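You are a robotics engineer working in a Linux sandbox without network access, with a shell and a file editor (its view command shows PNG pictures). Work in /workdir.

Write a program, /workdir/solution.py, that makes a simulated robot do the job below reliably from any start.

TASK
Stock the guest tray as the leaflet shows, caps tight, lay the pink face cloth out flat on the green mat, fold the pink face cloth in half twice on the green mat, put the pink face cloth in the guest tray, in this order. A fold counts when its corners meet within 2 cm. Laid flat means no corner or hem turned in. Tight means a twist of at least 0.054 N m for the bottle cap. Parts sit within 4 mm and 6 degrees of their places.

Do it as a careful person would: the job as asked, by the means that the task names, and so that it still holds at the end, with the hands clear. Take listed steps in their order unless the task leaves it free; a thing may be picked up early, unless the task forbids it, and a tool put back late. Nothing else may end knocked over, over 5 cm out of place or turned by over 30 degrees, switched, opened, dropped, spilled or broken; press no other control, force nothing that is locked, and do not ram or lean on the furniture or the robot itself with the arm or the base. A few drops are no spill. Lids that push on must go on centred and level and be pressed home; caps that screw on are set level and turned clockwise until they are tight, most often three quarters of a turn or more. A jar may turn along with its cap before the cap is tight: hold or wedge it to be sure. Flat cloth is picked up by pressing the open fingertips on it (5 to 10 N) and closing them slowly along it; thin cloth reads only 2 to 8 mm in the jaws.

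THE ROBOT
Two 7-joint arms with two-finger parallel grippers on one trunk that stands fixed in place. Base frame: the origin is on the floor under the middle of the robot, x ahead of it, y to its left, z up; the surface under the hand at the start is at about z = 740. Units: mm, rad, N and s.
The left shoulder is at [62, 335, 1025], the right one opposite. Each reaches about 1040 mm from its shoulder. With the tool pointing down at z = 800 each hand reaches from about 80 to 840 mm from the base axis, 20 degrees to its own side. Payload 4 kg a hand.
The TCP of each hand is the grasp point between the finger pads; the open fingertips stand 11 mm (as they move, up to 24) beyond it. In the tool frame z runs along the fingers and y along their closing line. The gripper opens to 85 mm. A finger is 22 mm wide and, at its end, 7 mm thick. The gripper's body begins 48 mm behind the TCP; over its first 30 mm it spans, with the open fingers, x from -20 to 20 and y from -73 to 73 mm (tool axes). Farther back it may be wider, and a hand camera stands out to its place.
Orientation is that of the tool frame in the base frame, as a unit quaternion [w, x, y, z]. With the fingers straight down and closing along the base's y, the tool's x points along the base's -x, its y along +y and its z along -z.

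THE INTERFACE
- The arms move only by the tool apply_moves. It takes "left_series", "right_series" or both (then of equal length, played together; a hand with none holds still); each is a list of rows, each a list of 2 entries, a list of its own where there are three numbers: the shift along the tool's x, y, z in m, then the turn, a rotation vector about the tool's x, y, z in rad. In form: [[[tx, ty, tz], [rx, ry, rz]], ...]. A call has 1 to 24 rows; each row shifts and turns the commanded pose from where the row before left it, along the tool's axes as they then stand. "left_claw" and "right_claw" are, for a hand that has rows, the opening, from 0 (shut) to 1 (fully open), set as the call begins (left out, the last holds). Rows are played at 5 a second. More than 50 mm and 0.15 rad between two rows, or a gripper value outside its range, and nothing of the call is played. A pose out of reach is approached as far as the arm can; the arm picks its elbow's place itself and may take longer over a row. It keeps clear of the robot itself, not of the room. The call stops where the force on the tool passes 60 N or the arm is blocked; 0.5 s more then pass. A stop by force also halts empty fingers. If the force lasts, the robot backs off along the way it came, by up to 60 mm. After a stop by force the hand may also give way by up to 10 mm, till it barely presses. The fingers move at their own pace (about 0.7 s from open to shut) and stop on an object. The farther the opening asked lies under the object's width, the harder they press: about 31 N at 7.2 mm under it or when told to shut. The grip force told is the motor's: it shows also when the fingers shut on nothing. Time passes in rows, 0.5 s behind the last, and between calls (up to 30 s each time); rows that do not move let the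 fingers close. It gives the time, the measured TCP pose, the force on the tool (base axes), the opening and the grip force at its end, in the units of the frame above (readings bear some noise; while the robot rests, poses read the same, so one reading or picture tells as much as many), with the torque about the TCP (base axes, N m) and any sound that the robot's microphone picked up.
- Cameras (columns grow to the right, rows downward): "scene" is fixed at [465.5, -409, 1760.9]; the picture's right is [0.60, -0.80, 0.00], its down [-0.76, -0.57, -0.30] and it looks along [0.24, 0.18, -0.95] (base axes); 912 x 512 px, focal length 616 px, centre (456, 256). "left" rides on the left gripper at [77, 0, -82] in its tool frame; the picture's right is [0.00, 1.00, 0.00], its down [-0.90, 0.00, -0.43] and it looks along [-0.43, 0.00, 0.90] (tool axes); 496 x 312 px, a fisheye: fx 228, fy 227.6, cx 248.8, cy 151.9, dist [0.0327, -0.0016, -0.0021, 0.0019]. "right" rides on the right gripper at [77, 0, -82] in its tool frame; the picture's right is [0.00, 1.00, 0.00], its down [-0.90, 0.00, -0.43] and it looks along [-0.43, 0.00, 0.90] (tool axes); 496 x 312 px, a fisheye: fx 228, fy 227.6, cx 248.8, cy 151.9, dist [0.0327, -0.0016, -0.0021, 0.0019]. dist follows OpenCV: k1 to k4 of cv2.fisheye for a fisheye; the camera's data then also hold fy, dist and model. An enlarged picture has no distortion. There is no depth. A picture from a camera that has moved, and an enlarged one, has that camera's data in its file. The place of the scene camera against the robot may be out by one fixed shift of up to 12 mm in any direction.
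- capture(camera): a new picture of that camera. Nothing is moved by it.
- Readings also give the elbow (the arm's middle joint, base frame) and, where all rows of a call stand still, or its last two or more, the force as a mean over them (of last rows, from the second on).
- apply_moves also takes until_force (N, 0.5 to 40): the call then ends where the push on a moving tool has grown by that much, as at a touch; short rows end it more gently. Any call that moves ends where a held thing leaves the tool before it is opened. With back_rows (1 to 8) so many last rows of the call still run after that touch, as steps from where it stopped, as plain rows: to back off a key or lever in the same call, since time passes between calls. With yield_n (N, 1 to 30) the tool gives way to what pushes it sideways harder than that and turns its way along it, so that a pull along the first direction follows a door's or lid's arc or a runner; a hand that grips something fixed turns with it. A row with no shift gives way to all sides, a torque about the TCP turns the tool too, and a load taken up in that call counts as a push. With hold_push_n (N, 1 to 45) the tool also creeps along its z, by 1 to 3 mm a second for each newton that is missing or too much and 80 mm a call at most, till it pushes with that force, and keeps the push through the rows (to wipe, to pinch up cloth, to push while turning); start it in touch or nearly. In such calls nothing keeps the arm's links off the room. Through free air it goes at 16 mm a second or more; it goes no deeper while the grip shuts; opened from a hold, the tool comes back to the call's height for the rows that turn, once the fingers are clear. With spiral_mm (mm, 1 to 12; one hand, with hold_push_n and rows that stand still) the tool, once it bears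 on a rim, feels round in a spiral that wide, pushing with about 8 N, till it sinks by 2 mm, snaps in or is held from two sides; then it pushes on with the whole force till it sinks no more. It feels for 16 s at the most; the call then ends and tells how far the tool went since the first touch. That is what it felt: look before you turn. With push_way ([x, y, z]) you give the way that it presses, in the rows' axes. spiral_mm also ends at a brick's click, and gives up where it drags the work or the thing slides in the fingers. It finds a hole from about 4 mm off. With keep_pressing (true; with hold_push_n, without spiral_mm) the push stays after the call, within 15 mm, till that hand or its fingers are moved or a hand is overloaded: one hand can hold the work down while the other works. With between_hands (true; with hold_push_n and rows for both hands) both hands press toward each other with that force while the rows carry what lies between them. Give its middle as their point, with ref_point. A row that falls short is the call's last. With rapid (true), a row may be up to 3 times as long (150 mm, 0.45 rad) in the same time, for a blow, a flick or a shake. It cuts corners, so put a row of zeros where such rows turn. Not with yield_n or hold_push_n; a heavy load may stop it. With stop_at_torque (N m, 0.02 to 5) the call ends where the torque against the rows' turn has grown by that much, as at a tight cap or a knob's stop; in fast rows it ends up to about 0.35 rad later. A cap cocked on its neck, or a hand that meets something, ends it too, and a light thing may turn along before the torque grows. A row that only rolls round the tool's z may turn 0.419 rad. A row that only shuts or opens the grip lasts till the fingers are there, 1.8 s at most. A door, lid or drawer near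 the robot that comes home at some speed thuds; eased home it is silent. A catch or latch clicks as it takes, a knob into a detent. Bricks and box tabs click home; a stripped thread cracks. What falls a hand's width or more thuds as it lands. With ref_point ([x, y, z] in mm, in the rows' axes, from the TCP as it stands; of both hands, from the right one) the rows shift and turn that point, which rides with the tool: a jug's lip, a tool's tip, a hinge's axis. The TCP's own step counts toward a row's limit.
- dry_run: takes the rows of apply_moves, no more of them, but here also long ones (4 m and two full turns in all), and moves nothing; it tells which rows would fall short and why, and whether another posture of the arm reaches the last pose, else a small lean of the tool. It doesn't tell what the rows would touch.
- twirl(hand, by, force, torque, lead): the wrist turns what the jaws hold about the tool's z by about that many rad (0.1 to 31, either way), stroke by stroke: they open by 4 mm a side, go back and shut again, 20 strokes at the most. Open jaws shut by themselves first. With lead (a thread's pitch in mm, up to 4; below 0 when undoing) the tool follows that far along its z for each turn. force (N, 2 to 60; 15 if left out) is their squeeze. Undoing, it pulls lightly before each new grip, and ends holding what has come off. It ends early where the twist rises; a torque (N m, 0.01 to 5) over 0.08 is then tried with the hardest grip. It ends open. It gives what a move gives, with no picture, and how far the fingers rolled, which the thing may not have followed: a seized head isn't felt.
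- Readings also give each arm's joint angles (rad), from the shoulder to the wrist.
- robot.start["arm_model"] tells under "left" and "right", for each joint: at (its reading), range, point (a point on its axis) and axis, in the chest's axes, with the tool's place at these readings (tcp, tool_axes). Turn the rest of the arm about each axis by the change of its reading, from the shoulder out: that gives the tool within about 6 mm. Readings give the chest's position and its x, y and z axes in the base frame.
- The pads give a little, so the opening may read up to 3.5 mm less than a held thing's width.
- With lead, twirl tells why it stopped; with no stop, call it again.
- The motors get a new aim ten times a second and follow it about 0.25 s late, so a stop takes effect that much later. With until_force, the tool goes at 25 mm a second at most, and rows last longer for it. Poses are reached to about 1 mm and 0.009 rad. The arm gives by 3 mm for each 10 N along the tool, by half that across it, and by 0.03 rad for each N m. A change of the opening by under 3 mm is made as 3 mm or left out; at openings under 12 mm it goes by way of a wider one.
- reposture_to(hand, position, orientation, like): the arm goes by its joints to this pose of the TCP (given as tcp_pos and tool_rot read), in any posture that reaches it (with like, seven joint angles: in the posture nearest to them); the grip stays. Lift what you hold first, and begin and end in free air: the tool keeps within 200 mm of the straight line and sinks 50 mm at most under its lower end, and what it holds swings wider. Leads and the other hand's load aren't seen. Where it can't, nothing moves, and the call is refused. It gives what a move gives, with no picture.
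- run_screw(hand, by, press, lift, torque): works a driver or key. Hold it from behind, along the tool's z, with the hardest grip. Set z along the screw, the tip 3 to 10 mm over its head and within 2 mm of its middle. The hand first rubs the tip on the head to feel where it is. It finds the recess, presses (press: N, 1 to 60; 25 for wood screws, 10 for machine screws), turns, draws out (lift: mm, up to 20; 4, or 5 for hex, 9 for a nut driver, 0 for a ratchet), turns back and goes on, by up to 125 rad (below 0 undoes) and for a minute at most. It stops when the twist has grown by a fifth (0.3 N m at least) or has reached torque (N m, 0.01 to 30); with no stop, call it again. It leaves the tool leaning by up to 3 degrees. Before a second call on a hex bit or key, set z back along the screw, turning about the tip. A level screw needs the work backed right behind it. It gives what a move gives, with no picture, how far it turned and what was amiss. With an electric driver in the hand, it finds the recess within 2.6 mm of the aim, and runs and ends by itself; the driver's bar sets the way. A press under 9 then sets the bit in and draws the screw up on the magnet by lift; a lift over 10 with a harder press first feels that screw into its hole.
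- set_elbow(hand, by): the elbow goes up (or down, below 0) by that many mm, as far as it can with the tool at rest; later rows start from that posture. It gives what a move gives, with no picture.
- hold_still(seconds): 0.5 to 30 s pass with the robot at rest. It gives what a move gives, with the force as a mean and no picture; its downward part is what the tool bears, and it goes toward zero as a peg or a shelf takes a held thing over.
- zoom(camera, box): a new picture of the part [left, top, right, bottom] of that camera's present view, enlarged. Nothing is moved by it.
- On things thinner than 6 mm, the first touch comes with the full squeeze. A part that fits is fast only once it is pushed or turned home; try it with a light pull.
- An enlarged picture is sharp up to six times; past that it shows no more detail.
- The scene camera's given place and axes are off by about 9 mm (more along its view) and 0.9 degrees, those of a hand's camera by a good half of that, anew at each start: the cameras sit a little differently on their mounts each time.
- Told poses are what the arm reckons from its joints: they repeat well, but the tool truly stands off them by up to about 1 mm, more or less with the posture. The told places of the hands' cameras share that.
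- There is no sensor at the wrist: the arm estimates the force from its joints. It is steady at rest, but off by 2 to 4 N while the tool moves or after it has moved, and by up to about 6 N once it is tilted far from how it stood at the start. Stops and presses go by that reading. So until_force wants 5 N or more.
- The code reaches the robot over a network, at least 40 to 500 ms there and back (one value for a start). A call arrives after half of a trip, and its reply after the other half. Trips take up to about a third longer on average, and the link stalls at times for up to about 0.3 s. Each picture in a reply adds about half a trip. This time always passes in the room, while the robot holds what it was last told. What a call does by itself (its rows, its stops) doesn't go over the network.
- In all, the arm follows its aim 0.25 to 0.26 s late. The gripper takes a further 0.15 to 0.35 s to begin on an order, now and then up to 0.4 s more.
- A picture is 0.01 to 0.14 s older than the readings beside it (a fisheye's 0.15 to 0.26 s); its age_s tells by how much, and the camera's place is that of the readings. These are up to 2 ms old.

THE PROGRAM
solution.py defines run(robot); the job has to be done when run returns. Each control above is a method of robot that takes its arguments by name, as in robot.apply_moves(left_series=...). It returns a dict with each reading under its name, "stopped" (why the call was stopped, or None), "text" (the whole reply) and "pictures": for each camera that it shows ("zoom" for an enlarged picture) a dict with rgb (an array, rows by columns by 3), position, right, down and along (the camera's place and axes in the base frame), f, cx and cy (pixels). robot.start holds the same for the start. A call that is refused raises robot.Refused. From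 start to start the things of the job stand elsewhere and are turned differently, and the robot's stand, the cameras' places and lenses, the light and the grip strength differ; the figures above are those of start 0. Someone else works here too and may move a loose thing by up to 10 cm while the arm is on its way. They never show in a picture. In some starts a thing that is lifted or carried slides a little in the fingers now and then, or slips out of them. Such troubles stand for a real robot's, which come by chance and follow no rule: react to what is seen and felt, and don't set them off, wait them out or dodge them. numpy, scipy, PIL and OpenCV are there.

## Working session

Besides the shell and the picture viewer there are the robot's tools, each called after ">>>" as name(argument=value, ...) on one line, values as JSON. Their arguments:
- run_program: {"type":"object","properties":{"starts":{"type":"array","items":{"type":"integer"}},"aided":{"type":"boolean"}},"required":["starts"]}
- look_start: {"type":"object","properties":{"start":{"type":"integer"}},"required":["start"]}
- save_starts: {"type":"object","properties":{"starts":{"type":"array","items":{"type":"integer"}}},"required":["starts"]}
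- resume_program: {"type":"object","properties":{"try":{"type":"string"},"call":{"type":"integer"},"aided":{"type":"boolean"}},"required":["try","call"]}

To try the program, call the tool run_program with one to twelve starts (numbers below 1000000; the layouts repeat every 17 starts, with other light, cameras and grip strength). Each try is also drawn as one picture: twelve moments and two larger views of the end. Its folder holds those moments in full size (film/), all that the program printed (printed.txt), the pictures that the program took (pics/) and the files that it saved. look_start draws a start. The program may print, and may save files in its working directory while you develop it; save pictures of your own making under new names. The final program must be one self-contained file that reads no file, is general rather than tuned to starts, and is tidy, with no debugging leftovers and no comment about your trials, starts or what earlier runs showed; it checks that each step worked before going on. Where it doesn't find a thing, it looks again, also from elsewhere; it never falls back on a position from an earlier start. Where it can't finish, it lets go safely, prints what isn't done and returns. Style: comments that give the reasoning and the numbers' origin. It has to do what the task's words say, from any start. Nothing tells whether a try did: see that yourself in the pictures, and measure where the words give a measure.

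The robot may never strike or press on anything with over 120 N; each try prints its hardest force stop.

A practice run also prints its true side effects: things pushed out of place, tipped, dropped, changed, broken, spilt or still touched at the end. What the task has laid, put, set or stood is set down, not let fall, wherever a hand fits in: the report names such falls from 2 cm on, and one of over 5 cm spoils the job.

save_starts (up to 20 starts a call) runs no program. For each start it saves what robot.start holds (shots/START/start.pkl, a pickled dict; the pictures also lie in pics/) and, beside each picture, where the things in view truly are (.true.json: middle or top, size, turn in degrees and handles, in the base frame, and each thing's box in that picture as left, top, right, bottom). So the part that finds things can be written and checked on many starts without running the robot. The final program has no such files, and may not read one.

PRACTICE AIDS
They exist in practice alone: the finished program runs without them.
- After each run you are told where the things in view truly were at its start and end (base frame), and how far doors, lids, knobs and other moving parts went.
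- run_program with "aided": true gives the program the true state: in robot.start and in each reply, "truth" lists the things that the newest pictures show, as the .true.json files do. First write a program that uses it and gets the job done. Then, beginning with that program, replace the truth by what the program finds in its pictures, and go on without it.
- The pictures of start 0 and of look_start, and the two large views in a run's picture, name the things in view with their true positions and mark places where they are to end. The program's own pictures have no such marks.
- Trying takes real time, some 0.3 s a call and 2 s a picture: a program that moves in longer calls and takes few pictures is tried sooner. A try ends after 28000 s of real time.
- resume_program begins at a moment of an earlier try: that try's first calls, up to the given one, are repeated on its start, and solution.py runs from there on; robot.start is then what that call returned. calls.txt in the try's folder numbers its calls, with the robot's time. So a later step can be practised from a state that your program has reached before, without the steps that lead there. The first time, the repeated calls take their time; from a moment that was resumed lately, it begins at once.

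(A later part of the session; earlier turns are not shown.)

```bash
cd /workdir && ls dev runs | head -80 && wc -l dev/*.py solution.py && cat dev/x.sh dev/last.sh && cat dev/m1_motion.py
```

```text
dev:
base0.py
e1.py
last.sh
lib.py
m1_motion.py
m2_vision.py
m2b_find.py
m3_room.py
m9_dev.py
mont.py
ortho.py
x.sh
x_cloth.py

runs:
002_start13
003_start13
004_start13
005_start10
005_start13
006_start10
007_start10
008_start10
009_start10
010_start10
011_start10
012_start10
013_start10
014_start10
015_start10
016_start10
017_start10
018_start10
019_start10
020_start0
020_start11
020_start22
    88 dev/base0.py
    67 dev/e1.py
    16 dev/lib.py
   233 dev/m1_motion.py
   183 dev/m2_vision.py
   183 dev/m2b_find.py
   284 dev/m3_room.py
    50 dev/m9_dev.py
    15 dev/mont.py
    26 dev/ortho.py
    35 dev/x_cloth.py
  1000 solution.py
  2180 total
cd /workdir/dev; cat m1_motion.py m2_vision.py m2b_find.py m3_room.py m9_dev.py e1.py > ../solution.py; python3 -c "exec(open(\"../solution.py\").read())" && echo built
#!/bin/bash
# last.sh cols width what: log and montage of the newest run (what: v = drawn plans, p = pictures, both by default)
cd /workdir; d=${4:-$(ls -d runs/* | tail -1)}; date; echo $d; cat $d/log.txt 2>/dev/null | cut -c1-260 | sed -e 's/\.0\+\b//g' -e 's/, /,/g'
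case ${3:-b} in v) f=$(ls $d/v*.png);; p) f=$(ls $d/pics/*.png | grep -v 000_);; b) f="$(ls $d/v*.png) $(ls $d/pics/*zoom.png | tail -n +2)";; esac
python3 dev/mont.py /tmp/a.png ${1:-4} ${2:-470} $f
import cv2
import numpy as np
from scipy import ndimage
from scipy.optimize import least_squares
from scipy.spatial.transform import Rotation

# Lengths are in mm and angles in degrees, all in the base frame.

# ---------------------------------------------------------------- geometry

HANDS = ('left', 'right')
TABLE = 740.0       # the counter's height, as the task gives it; contacts are felt, not assumed
SHOULDER = {'left': np.array([60.0, 330.0, 1025.0]), 'right': np.array([60.0, -330.0, 1025.0])}
TIP = 24.0          # the shut fingertips stand this far beyond the TCP
WRIST = 309.5       # wrist centre behind the TCP, from arm_model
REACH = (290.0, 718.0)  # shoulder to wrist; the links allow 244 to 735, the ends are kept spare


def unit(v):
    return np.asarray(v, float) / (np.linalg.norm(v) + 1e-12)


def way(angle):
    return np.array([np.cos(np.radians(angle)), np.sin(np.radians(angle))])


def heading(v):
    return float(np.degrees(np.arctan2(v[1], v[0])))


def wrap(angle, period=360.0):
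    return (angle + period / 2) % period - period / 2


def perp(v):
    """The vector turned a quarter turn anticlockwise."""
    return np.array([-v[1], v[0]])


def spin(angle):
    return np.column_stack([way(angle), perp(way(angle))])


def dist(a, b):
    return float(np.linalg.norm(np.asarray(a, float) - b))


def pose(xy, z, yaw, lean=(0.0, 0.0)):
    """A hand's pose as six numbers that can be blended linearly.

    xy and z place the shut fingertips. yaw is the heading of the camera's side of the hand; it
    is never wrapped, so a blend cannot cross the wrist's end stop, which lies where the camera
    points back along the arm. lean tips the fingers from straight down toward its direction.
    """
    return np.array([xy[0], xy[1], z, yaw, lean[0], lean[1]], float)


def shifted(p, xy=(0.0, 0.0), z=0.0):
    return p + np.array([xy[0], xy[1], z, 0.0, 0.0, 0.0])


def axes(p):
    lean = Rotation.from_rotvec(np.radians([p[5], -p[4], 0.0])).as_matrix()
    c, s = way(p[3])
    return lean @ np.array([[c, s, 0.0], [s, -c, 0.0], [0.0, 0.0, -1.0]])


def tcp(p):
    return p[:3] - TIP * axes(p)[:, 2]


def pose_of(position, matrix, near_yaw):
    z = matrix[:, 2]
    lean = unit(z[:2]) * np.degrees(np.arctan2(np.hypot(z[0], z[1]), -z[2]))
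    upright = Rotation.from_rotvec(np.radians([-lean[1], lean[0], 0.0])).as_matrix() @ matrix
    tip = position + TIP * z
    return pose(tip, tip[2], near_yaw + wrap(heading(upright[:, 0]) - near_yaw), lean)


def tip_rise(opening):
    """How far the tips draw back as the jaws open: they swing on 57 mm links, 13 mm in all."""
    return 56.9 - np.sqrt(57.15 ** 2 - (opening / 2 - 5.2) ** 2)


def hand_balls(p, opening):
    """Balls (centres, radii) that wrap the hand, measured from pictures of it."""
    half = opening / 2
    balls = [(0, 0, -75, 30), (84, 0, -98, 22), (55, 0, -115, 15),      # palm, camera, its stalk
             (-40, 0, -92, 22), (-40, 0, -118, 22), (0, 0, -310, 55)]   # box on the back, wrist
    balls += [(0, 0, z, 41) for z in range(-115, -290, -40)]
    for side in (-1, 1):
        balls += [(0, side * (half + 3), 10 - tip_rise(opening), 12),
                  (0, side * (half + 8), -15 - tip_rise(opening), 16),
                  (0, side * (30 + 0.5 * half), -52, 25), (0, side * 42, -82, 25),
                  (57, side * 24, -152, 28)]                            # sensor head
    balls = np.array(balls, float)
    return tcp(p) + balls[:, :3] @ axes(p).T, balls[:, 3]


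def hand_gap(a, b, opening=40.0):
    (ca, ra), (cb, rb) = hand_balls(a, opening), hand_balls(b, opening)
    return float((np.linalg.norm(ca[:, None] - cb, axis=2) - ra[:, None] - rb).min())


def arm_heading(hand, p):
    return heading(p[:2] - SHOULDER[hand][:2])


def stretch(hand, p):
    return dist(p[:3] - (TIP + WRIST) * axes(p)[:, 2], SHOULDER[hand])


def reachable(hand, p):
    return (REACH[0] <= stretch(hand, p) <= REACH[1]
            and abs(p[3] - arm_heading(hand, p)) <= 150)    # the wrist's stop is at 175


def leaned(hand, p):
    """The pose, leaning outward along the arm just as much as its reach asks."""
    p = p.copy()
    for _ in range(70):
        if stretch(hand, p) <= REACH[1]:
            break
        p[4:] += way(arm_heading(hand, p))
    return p


# ---------------------------------------------------------------- moving

class Trouble(Exception):
    """A step cannot be done; the text tells which."""


class Arms:
    """Plays absolute poses as the relative rows that apply_moves takes."""

    ROW_TIME, ROW_SHIFT, ROW_TURN, ROWS = 0.2, 48.0, 0.145, 24   # just inside the limits

    def __init__(self, robot):
        self.robot = robot
        self.now = robot.start
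        self.aim = {h: pose((0, 0), 0, self.wrist_yaw(h)) for h in HANDS}
        self.aim = {h: self.measured(h) for h in HANDS}
        self.adrift = set()     # hands whose commanded pose is only roughly known after a contact

    def wrist_yaw(self, hand):
        """The yaw to within a fraction of a turn, from the last joint, to fix its winding."""
        last = np.degrees(self.now[hand + '_joint angles'][6])
        return arm_heading(hand, self.now[hand + '_tcp_pos']) + (last if hand == 'right' else -last)

    def measured(self, hand):
        w, x, y, z = self.now[hand + '_tool_rot']
        return pose_of(np.array(self.now[hand + '_tcp_pos'], float),
                       Rotation.from_quat([x, y, z, w]).as_matrix(), self.aim[hand][3])

    def width(self, hand):
        return self.now[hand + '_gripper_width']

    def force(self, hand):
        return np.array(self.now.get(hand + '_mean force', self.now[hand + '_force']), float)

    def call(self, name, **args):
        self.now = getattr(self.robot, name)(**args)
        trace(self, name, args)  #DEV
        return self.now

    def resync(self, hand):
        self.aim[hand] = self.measured(hand)

    def play(self, tracks, opening=None, **options):
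        """Plays lists of poses, one a row. Returns why the motion ended early, or None."""
        count = len(next(iter(tracks.values())))
        calls = -(-count // self.ROWS)
        for part in np.array_split(np.arange(count), calls):
            args = dict(options)
            for hand, track in tracks.items():
                rows, last = [], self.aim[hand]
                for p in (track[i] for i in part):
                    turn = Rotation.from_matrix(axes(last).T @ axes(p)).as_rotvec()
                    shift = axes(last).T @ (tcp(p) - tcp(last)) / 1000
                    rows.append([shift.tolist(), turn.tolist()])
                    last = p
                args[hand + '_series'] = rows
                if opening is not None:
                    args[hand + '_claw'] = min(1.0, opening / 85.0)
            reply = self.call('apply_moves', **args)
            cut = reply['stopped'] or ('out of reach' if 'out of reach' in reply['text'] else None)
            for hand, track in tracks.items():
                self.aim[hand] = track[part[-1]].copy()
                touching = bool(cut) or 'hold_push_n' in options or 'yield_n' in options
                moved = dist(track[0][:3], track[part[-1]][:3]) > 5
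                if touching or (hand in self.adrift and moved):
                    self.resync(hand)
                    (self.adrift.add if touching else self.adrift.discard)(hand)
            if cut:
                return cut
        return None

    def glide(self, paths, speed=220.0, opening=None, **options):
        """Moves hands together through their waypoints, easing in and out."""
        knots = {h: np.vstack([self.aim[h], np.atleast_2d(path)]) for h, path in paths.items()}
        legs = np.full(len(next(iter(knots.values()))) - 1, 1e-6)       # rows for each leg
        for k in knots.values():
            for i, (a, b) in enumerate(zip(k[:-1], k[1:])):
                turn = np.radians(np.hypot(b[3] - a[3], dist(a[4:], b[4:])))
                shift = dist(a[:3], b[:3])
                legs[i] = max(legs[i], shift / (speed * self.ROW_TIME), turn / self.ROW_TURN,
                              (shift + TIP * turn) / self.ROW_SHIFT)
        marks = np.concatenate([[0.0], np.cumsum(legs)])
        count = int(np.ceil(marks[-1])) + (2 if marks[-1] > 1 else 0)
        while True:
            pace = np.minimum(1.0, np.minimum(np.arange(count) + 1, count - np.arange(count)) / 2.5)
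            at = np.cumsum(pace) / pace.sum() * marks[-1]
            tracks = {h: np.column_stack([np.interp(at, marks, k[:, i]) for i in range(6)])
                      for h, k in knots.items()}
            if all(self.fits(self.aim[h], track) for h, track in tracks.items()):
                return self.play(tracks, opening, **options)
            count += 1

    def fits(self, last, track):
        for p in track:
            turn = Rotation.from_matrix(axes(last).T @ axes(p)).magnitude()
            if turn > self.ROW_TURN + 0.003 or dist(tcp(p), tcp(last)) > self.ROW_SHIFT + 1:
                return False
            last = p
        return True

    def go(self, hand, path, speed=220.0, opening=None, **options):
        return self.glide({hand: path}, speed, opening, **options)

    def stay(self, hands, rows=1, opening=None, **options):
        """Rows without motion: for the fingers, a press, or a steady force reading."""
        return self.play({h: [self.aim[h]] * rows for h in hands}, opening, **options)
```

```bash
cd /workdir && cat dev/m2_vision.py dev/m2b_find.py
```

```text
# ---------------------------------------------------------------- pictures

CAMERA_AT = np.array([77.0, 0.0, -82.0])    # a hand's camera in the tool frame


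class View:
    """A picture with its camera. fix is the mount's error: a shift and a turn in camera axes."""

    def __init__(self, picture, fix):
        self.picture = picture
        self.rgb = picture['rgb']
        told = np.column_stack([picture['right'], picture['down'], picture['along']])
        self.place = np.asarray(picture['position'], float) + told @ fix[:3]
        self.axes = told @ Rotation.from_rotvec(np.radians(fix[3:])).as_matrix()
        self.focal = np.array([picture['f'], picture.get('fy', picture['f'])])
        self.centre = np.array([picture['cx'], picture['cy']]) - 0.5    # pixel 0 spans 0 to 1
        self.fisheye = picture.get('model') == 'fisheye'

    def bend(self, angle):
        k, t = self.picture['dist'], angle ** 2
        return angle * (1 + t * (k[0] + t * (k[1] + t * (k[2] + t * k[3]))))

    def pixel(self, points):
        d = (np.asarray(points, float) - self.place) @ self.axes
        if self.fisheye:
            r = np.hypot(d[..., 0], d[..., 1]) + 1e-9
            scale = self.bend(np.minimum(np.arctan2(r, d[..., 2]), 1.5)) / r
        else:
            scale = 1 / np.maximum(d[..., 2], 1e-3)
        return self.centre + self.focal * d[..., :2] * scale[..., None]

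    def ray(self, pixels):
        d = (np.asarray(pixels, float) - self.centre) / self.focal
        if self.fisheye:
            r = np.hypot(d[..., 0], d[..., 1]) + 1e-9
            angle = r.copy()
            for _ in range(6):
                angle = angle + (r - self.bend(angle))
            d = d * (np.tan(angle) / r)[..., None]
        return np.concatenate([d, np.ones_like(d[..., :1])], -1) @ self.axes.T

    def ground(self, pixels, z):
        """Where the pixels' rays meet the level z."""
        ray = self.ray(pixels)
        return self.place[:2] + ray[..., :2] * ((z - self.place[2]) / ray[..., 2:])

    def lifted(self, xy, seen_at, truly_at):
        """Where points that were mapped at one level lie if they truly are at another."""
        share = (self.place[2] - truly_at) / (self.place[2] - seen_at)
        return self.place[:2] + (np.asarray(xy) - self.place[:2]) * share

    def sample(self, points, image=None):
        uv = self.pixel(points).astype(np.float32)
        flat = uv.reshape(len(uv), -1, 2)
        out = cv2.remap(self.rgb if image is None else image, flat, None, cv2.INTER_LINEAR)
        return out.reshape(uv.shape[:-1] + out.shape[2:])


def at_level(xy, z):
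    xy = np.asarray(xy, float)
    return np.concatenate([xy, np.broadcast_to(z, xy.shape[:-1])[..., None]], -1)


def chroma(rgb):
    """log(red / green) and log(blue / green): these change little with light and shade."""
    logs = np.log(rgb.astype(np.float32) + 4)
    return logs[..., 0] - logs[..., 1], logs[..., 2] - logs[..., 1]


class Plan:
    """A view redrawn as seen from straight above, true for things at the level z."""

    def __init__(self, view, middle, half, z, step=1.0):
        self.view, self.z, self.step = view, z, step
        self.origin = np.asarray(middle[:2], float) - half
        count = int(2 * half / step) + 1
        self.grid = self.origin + step * np.stack(np.meshgrid(*[np.arange(count)] * 2), -1)
        points = at_level(self.grid, z)
        self.rgb = view.sample(points)
        self.seen = view.sample(points, np.full(view.rgb.shape[:2], 255, np.uint8)) == 255
        smooth = cv2.GaussianBlur(self.rgb.astype(np.float32), (0, 0), 0.9)
        self.grey = smooth.mean(2)
        self.red, self.blue = chroma(smooth)
        # Wood, tray, orange and greys all lie on one line in chroma; across it the pink cloth
        # reads about +0.32 and the green mat about -0.35.
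        self.rosy = self.red + 0.6 * self.blue
        self.warm = self.red - self.blue    # along that line: greys 0, wood 0.3, the tray 0.75
        self.lit = self.seen & (self.grey > 0.25 * np.median(self.grey[self.seen], overwrite_input=True)
                                if self.seen.any() else False)

    def index(self, xy):
        return (np.asarray(xy, float) - self.origin) / self.step

    def value(self, image, xy):
        ij = self.index(xy)
        return ndimage.map_coordinates(image.astype(np.float32), [ij[..., 1], ij[..., 0]], order=1)

    def tidy(self, mask, size):
        """Removes specks, then fills cracks, of about this size."""
        k = cv2.getStructuringElement(cv2.MORPH_ELLIPSE, (int(size / self.step) | 1,) * 2)
        mask = cv2.morphologyEx(mask.astype(np.uint8), cv2.MORPH_OPEN, k)
        return cv2.morphologyEx(mask, cv2.MORPH_CLOSE, k) > 0

    def outlines(self, mask, least):
        """The outlines of the mask's patches of at least this area, the largest first."""
        found = cv2.findContours(mask.astype(np.uint8), cv2.RETR_EXTERNAL, cv2.CHAIN_APPROX_NONE)[0]
        lines = [self.origin + self.step * c[:, 0].astype(float) for c in found]
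        return sorted((c for c in lines if area(c) >= least), key=area, reverse=True)

    def pink(self):
        sure = self.tidy(self.lit & (self.rosy > 0.16) & (self.blue > -0.3), 7)
        if not sure.any():
            return sure
        # The white balance follows what fills the picture, so the cut follows the cloth's own hue.
        cut = np.median(self.rosy[sure]) - 0.17
        near = ndimage.binary_dilation(sure, iterations=int(10 / self.step))
        return self.tidy(self.lit & near & (self.rosy > cut) & (self.blue > -0.35), 2)

    def green(self):
        return self.tidy(self.lit & (self.rosy < -0.15) & (self.red < -0.06) & (self.blue < 0.05), 3)


def area(outline):
    return abs(cv2.contourArea(np.asarray(outline, np.float32)))


def evened(outline):
    """The outline anticlockwise, lightly smoothed, with a point every millimetre."""
    if cv2.contourArea(outline.astype(np.float32), True) < 0:
        outline = outline[::-1]
    ring = ndimage.gaussian_filter1d(outline, 1.0, axis=0, mode='wrap')
    ring = np.vstack([ring, ring[:1]])
    along = np.concatenate([[0], np.cumsum(np.linalg.norm(np.diff(ring, axis=0), axis=1))])
    at = np.arange(0, along[-1] - 0.5)
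    return np.column_stack([np.interp(at, along, ring[:, i]) for i in (0, 1)])


class Eyes:
    """Takes pictures and keeps each camera's mounting error."""

    def __init__(self, arms):
        self.arms = arms
        self.fix = {camera: np.zeros(6) for camera in HANDS}
        self.models = {}

    def capture(self, camera):
        reply = self.arms.robot.capture(camera=camera)
        note_truth(reply)  #DEV
        self.models[camera] = reply['pictures'][camera]
        return View(self.models[camera], self.fix[camera])

    def lens(self, camera):
        """The camera's whole view as it now stands, for aiming an enlargement; no picture."""
        if camera not in self.models:
            return self.capture(camera)
        p = self.arms.measured(camera)
        own = axes(p) @ np.array([[0, -0.902, -0.431], [1, 0, 0], [0, -0.431, 0.902]])
        return View(dict(self.models[camera], position=tcp(p) + axes(p) @ CAMERA_AT,
                         right=own[:, 0], down=own[:, 1], along=own[:, 2]), self.fix[camera])

    def close_up(self, camera, middle, half, z):
        """An enlarged picture that takes in the disc of this radius."""
        lens = self.lens(camera)
        ring = lens.pixel(at_level(middle[:2] + half * way(np.arange(0, 360, 15)).T, z))
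        size = lens.rgb.shape[1::-1]
        low = np.clip(ring.min(0), 0, np.subtract(size, 24))
        high = np.clip(ring.max(0), low + 24, size)
        reply = self.arms.robot.zoom(camera=camera, box=[int(v) for v in (*low, *high)])
        note_truth(reply)  #DEV
        return View(reply['pictures']['zoom'], self.fix[camera])


def vantage(hand, xy, height, yaw, aside=13.0):
    """A pose that puts the hand's camera this high straight above a point.

    The camera looks 25.5 degrees inward of the fingers, and they fill its picture from about
    10 degrees below its axis on. So the hand leans till the point shows above the axis.
    """
    p = pose(xy, 0, yaw, (25.5 + aside) * way(yaw))
    p[:3] += at_level(xy, TABLE + height) - (tcp(p) + axes(p) @ CAMERA_AT)
    return p


# ---------------------------------------------------------------- round things

def tones(rgb, blur):
    """Log brightness and the two chromas as channels, weighted so that their edges count alike."""
    smooth = cv2.GaussianBlur(rgb.astype(np.float32), (0, 0), blur)
    red, blue = chroma(smooth)
    return np.dstack([0.5 * np.log(smooth.mean(2) + 4), 1.5 * red, blue])


def rim_score(plan, radius):
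    """For each cell, how clear an edge runs round it at this radius, from 0 to 1."""
    tone = tones(plan.rgb, 0.8 / plan.step)
    gy, gx = np.gradient(tone, plan.step, axis=(0, 1))
    total = np.zeros(tone.shape[:2], np.float32)
    angles = np.arange(0, 360, 15)
    for c, s in way(angles).T:
        across = np.linalg.norm(gx * c + gy * s, axis=2)
        along = np.linalg.norm(gy * c - gx * s, axis=2)
        edge = np.clip((across - along) / 0.05, 0, 1).astype(np.float32) * plan.seen
        shift = np.float32([[1, 0, -c * radius / plan.step], [0, 1, -s * radius / plan.step]])
        total += cv2.warpAffine(edge, shift, total.shape[::-1])
    return total / len(angles)


def fit_circle(view, guess, z, radius, slack=2.5):
    """A level circle's middle, from the edge found along 72 spokes, and the share that agree."""
    spokes = way(np.arange(0, 360, 5)).T
    middle = np.asarray(guess, float)
    for reach in (slack, 1.5):
        radii = radius + np.arange(-reach - 1, reach + 1.01, 0.1)
        strip = view.sample(at_level(middle + spokes[:, None] * radii[:, None], z))
        tone = tones(cv2.GaussianBlur(strip.astype(np.float32), (0, 0), 2.5, sigmaY=0.5), 0.5)
        slope = np.linalg.norm(np.gradient(tone, 0.1, axis=1), axis=2)[:, 10:-10]
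        found = middle + spokes * radii[10:-10][slope.argmax(1)][:, None]
        weight = np.clip(slope.max(1) / 0.08, 0, 1)
        fit = least_squares(lambda c: np.append((np.linalg.norm(found - c[:2], axis=1) - c[2]) * weight,
                                                2 * (c[2] - radius)),
                            [*middle, radius], loss='cauchy', f_scale=0.3)
        middle = fit.x[:2]
    miss = np.abs(np.linalg.norm(found - middle, axis=1) - fit.x[2])
    fit_circle.radius = fit.x[2]  #DEV
    return middle, float(np.mean((miss < 0.6) & (weight > 0.3)))


# ---------------------------------------------------------------- the tray and its parts

# The tray as measured in pictures of it; its x points away from the end with the wells.
TRAY_HALF = np.array([130.0, 93.0])
RIM, BLOCK, FLOOR = TABLE + 20, TABLE + 15, TABLE + 5   # rim's top, wells' top, every bottom
INSIDE = np.array([34.0, 0.0])                          # middle of the open part, 178 by 172
# The leaflet's plan: orange shampoo in the small end well, blue lotion next, soap in the big one.
WELLS = {'shampoo': ((-92.0, 59.0), 15.6), 'lotion': ((-92.0, 7.0), 15.6), 'soap': ((-92.0, -53.0), 22.8)}
# Each part: its diameter and height, and the radius of the disc on its top by which it is found
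# (a bottle's white seal, the soap's green label).
PARTS = {'shampoo': (30.0, 70.0, 6.7), 'lotion': (30.0, 70.0, 6.7),
         'soap': (44.0, 24.0, 12.7), 'cap': (23.0, 17.0, 10.9)}


class Tray:
    def __init__(self, middle, yaw):
        self.middle, self.yaw = np.asarray(middle, float), float(yaw)

    def at(self, local):
        return self.middle + np.asarray(local, float) @ spin(self.yaw).T

    def local(self, xy):
        return (np.asarray(xy, float) - self.middle) @ spin(self.yaw)

    def well(self, kind):
        return self.at(WELLS[kind][0])

    def corners(self):
        return self.at(TRAY_HALF * [(1, 1), (-1, 1), (-1, -1), (1, -1)])

    def outside(self, xy):
        """The distance beyond the rim; below zero within it."""
        over = np.abs(self.local(xy)) - TRAY_HALF
        return np.linalg.norm(np.maximum(over, 0), axis=-1) + np.minimum(over.max(-1), 0)


def find_tray(view, around, half=420.0):
    """The tray's outline, good to a few mm but not yet which end is which, and its score."""
    plan = Plan(view, around, half, RIM - 4, 4.0)
    ground = plan.lit & (np.abs(plan.rosy) < 0.13)
    if ground.sum() < 2000:
        return None, 0.0
    # The tray is about 0.4 warmer than the counter, which fills most of any wide picture; the
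    # yellow shirt is warmer still. What is hidden counts neither way.
    warm = plan.warm - np.median(plan.warm[ground & (plan.warm > np.percentile(plan.warm[ground], 30))])
    vote = np.where(plan.lit, np.where((warm > 0.15) & (plan.rosy < 0.13) & (plan.rosy > -0.2), 1.0, -1.0), 0.0)
    vote = np.pad(vote.astype(np.float32), 48)
    cells = 4.0 * np.stack(np.meshgrid(*[np.arange(-48, 49)] * 2), -1)
    best = (0.0, None)
    for yaw in range(0, 180, 3):
        beyond = Tray((0, 0), yaw).outside(cells)
        inner, outer = beyond < 0, (beyond >= 0) & (beyond < 24)
        stencil = (inner / inner.sum() - outer / outer.sum()).astype(np.float32) / 2
        score = cv2.matchTemplate(vote, stencil, cv2.TM_CCORR)
        if score.max() > best[0]:
            best = (float(score.max()), Tray(plan.grid[np.unravel_index(score.argmax(), score.shape)], yaw))
    return best[1], best[0]


def fit_rim(view, tray):
    """Snaps the tray's outline to where its colour ends. Returns it and the share that agree."""
    spots, normals = [], []
    for axis, side in ((0, 1), (0, -1), (1, 1), (1, -1)):
        normal = side * np.eye(2)[axis]
        for t in np.linspace(-0.9, 0.9, 30):
            spots.append((normal + t * np.eye(2)[1 - axis]) * TRAY_HALF)
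            normals.append(normal)
    spots, normals = np.array(spots), np.array(normals)
    for reach in (12.0, 4.0):
        out = normals @ spin(tray.yaw).T
        # A side that faces the camera ends at its foot, any other at its top.
        level = np.where(((view.place[:2] - tray.at(spots)) * out).sum(1) > 0, TABLE, RIM - 1)
        steps = np.arange(-reach - 3, reach + 3.01, 0.25)
        line = tray.at(spots)[:, None] + out[:, None] * steps[:, None]
        strip = view.sample(at_level(line, level[:, None])).astype(np.float32)
        red, blue = chroma(cv2.GaussianBlur(strip, (0, 0), 4, sigmaY=0.6))
        drop = -np.gradient(red - blue, 0.25, axis=1)[:, 12:-12]
        found = line[np.arange(len(line)), 12 + drop.argmax(1)]
        weight = np.clip(drop.max(1) / 0.05, 0, 1)
        fit = least_squares(lambda t: ((Tray(t[:2], t[2]).local(found) - spots) * normals).sum(1) * weight,
                            [*tray.middle, tray.yaw], loss='cauchy', f_scale=1.0)
        tray = Tray(fit.x[:2], fit.x[2])
    return tray, float(np.mean((np.abs(fit.fun) < 2.5) & (weight > 0.5)))


def find_circle(view, guess, z, radius, within):
    """The clearest circle of this size near the guess, or None."""
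    plan = Plan(view, guess, radius + within + 3, z, 0.5)
    score = rim_score(plan, radius) * (np.linalg.norm(plan.grid - guess, axis=2) <= within)
    if score.max() < 0.5:
        return None
    best = ndimage.gaussian_filter(score, 1.5)
    middle, agree = fit_circle(view, plan.grid[np.unravel_index(best.argmax(), best.shape)], z, radius)
    return middle if agree > 0.5 else None


def find_parts(view, kind, around, half, z=None):
    """Where parts of this kind stand upright, the clearest first."""
    _, height, radius = PARTS[kind]
    z = FLOOR + height if z is None else z
    plan = Plan(view, around, half, z, 0.5 if half < 60 else 0.8)
    score = ndimage.gaussian_filter(rim_score(plan, radius), 0.6 / plan.step)
    peaks = (score == ndimage.maximum_filter(score, int(radius / plan.step))) & (score > 0.6)
    spokes = way(np.arange(0, 360, 10)).T
    found = []
    for guess in plan.grid[peaks][np.argsort(-score[peaks])][:40]:
        (red, blue, grey), (red_out, blue_out, grey_out) = (
            [plan.value(channel, guess + r * spokes) for channel in (plan.red, plan.blue, plan.grey)]
            for r in (0.75 * radius, radius + 3))
        red, blue, grey = np.median(red), np.median(blue), np.median(grey)
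        plain = abs(red) < 0.2 and abs(blue) < 0.27
        if kind == 'lotion':
            fits = plain and np.mean((red_out < red - 0.2) & (blue_out > blue + 0.12)) > 0.35
        elif kind == 'shampoo':
            fits = plain and np.mean((red_out > red + 0.35) & (blue_out < blue - 0.75)) > 0.35
        elif kind == 'soap':
            fits = np.mean((red_out > red + 0.12) & (blue_out > blue + 0.1) & (grey_out > 1.3 * grey)) > 0.7
        else:
            bottle = (blue_out > blue + 0.12) | (red_out > red + 0.45)
            fits = (plain and grey < np.median(plan.grey[plan.seen]) and red - blue < 0.22
                    and (z > RIM + 20 or bottle.mean() < 0.3))
        if fits:
            middle, agree = fit_circle(view, guess, z, radius)
            if agree > 0.6 and all(dist(middle, other) > 2 * radius for other in found):
                found.append(middle)
    return found


def border(points, facing, spread):
    """The straight side of a patch that faces about this way, as (normal, offset)."""
    sides = []
    for angle in np.arange(facing - spread, facing + spread + 0.1, 0.5):
        reach = points @ way(angle)
        offset = np.percentile(reach, 99.8)
        sides.append((np.sum(reach > offset - 8), angle, offset))
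    _, angle, offset = max(sides)
    return way(angle), offset
```

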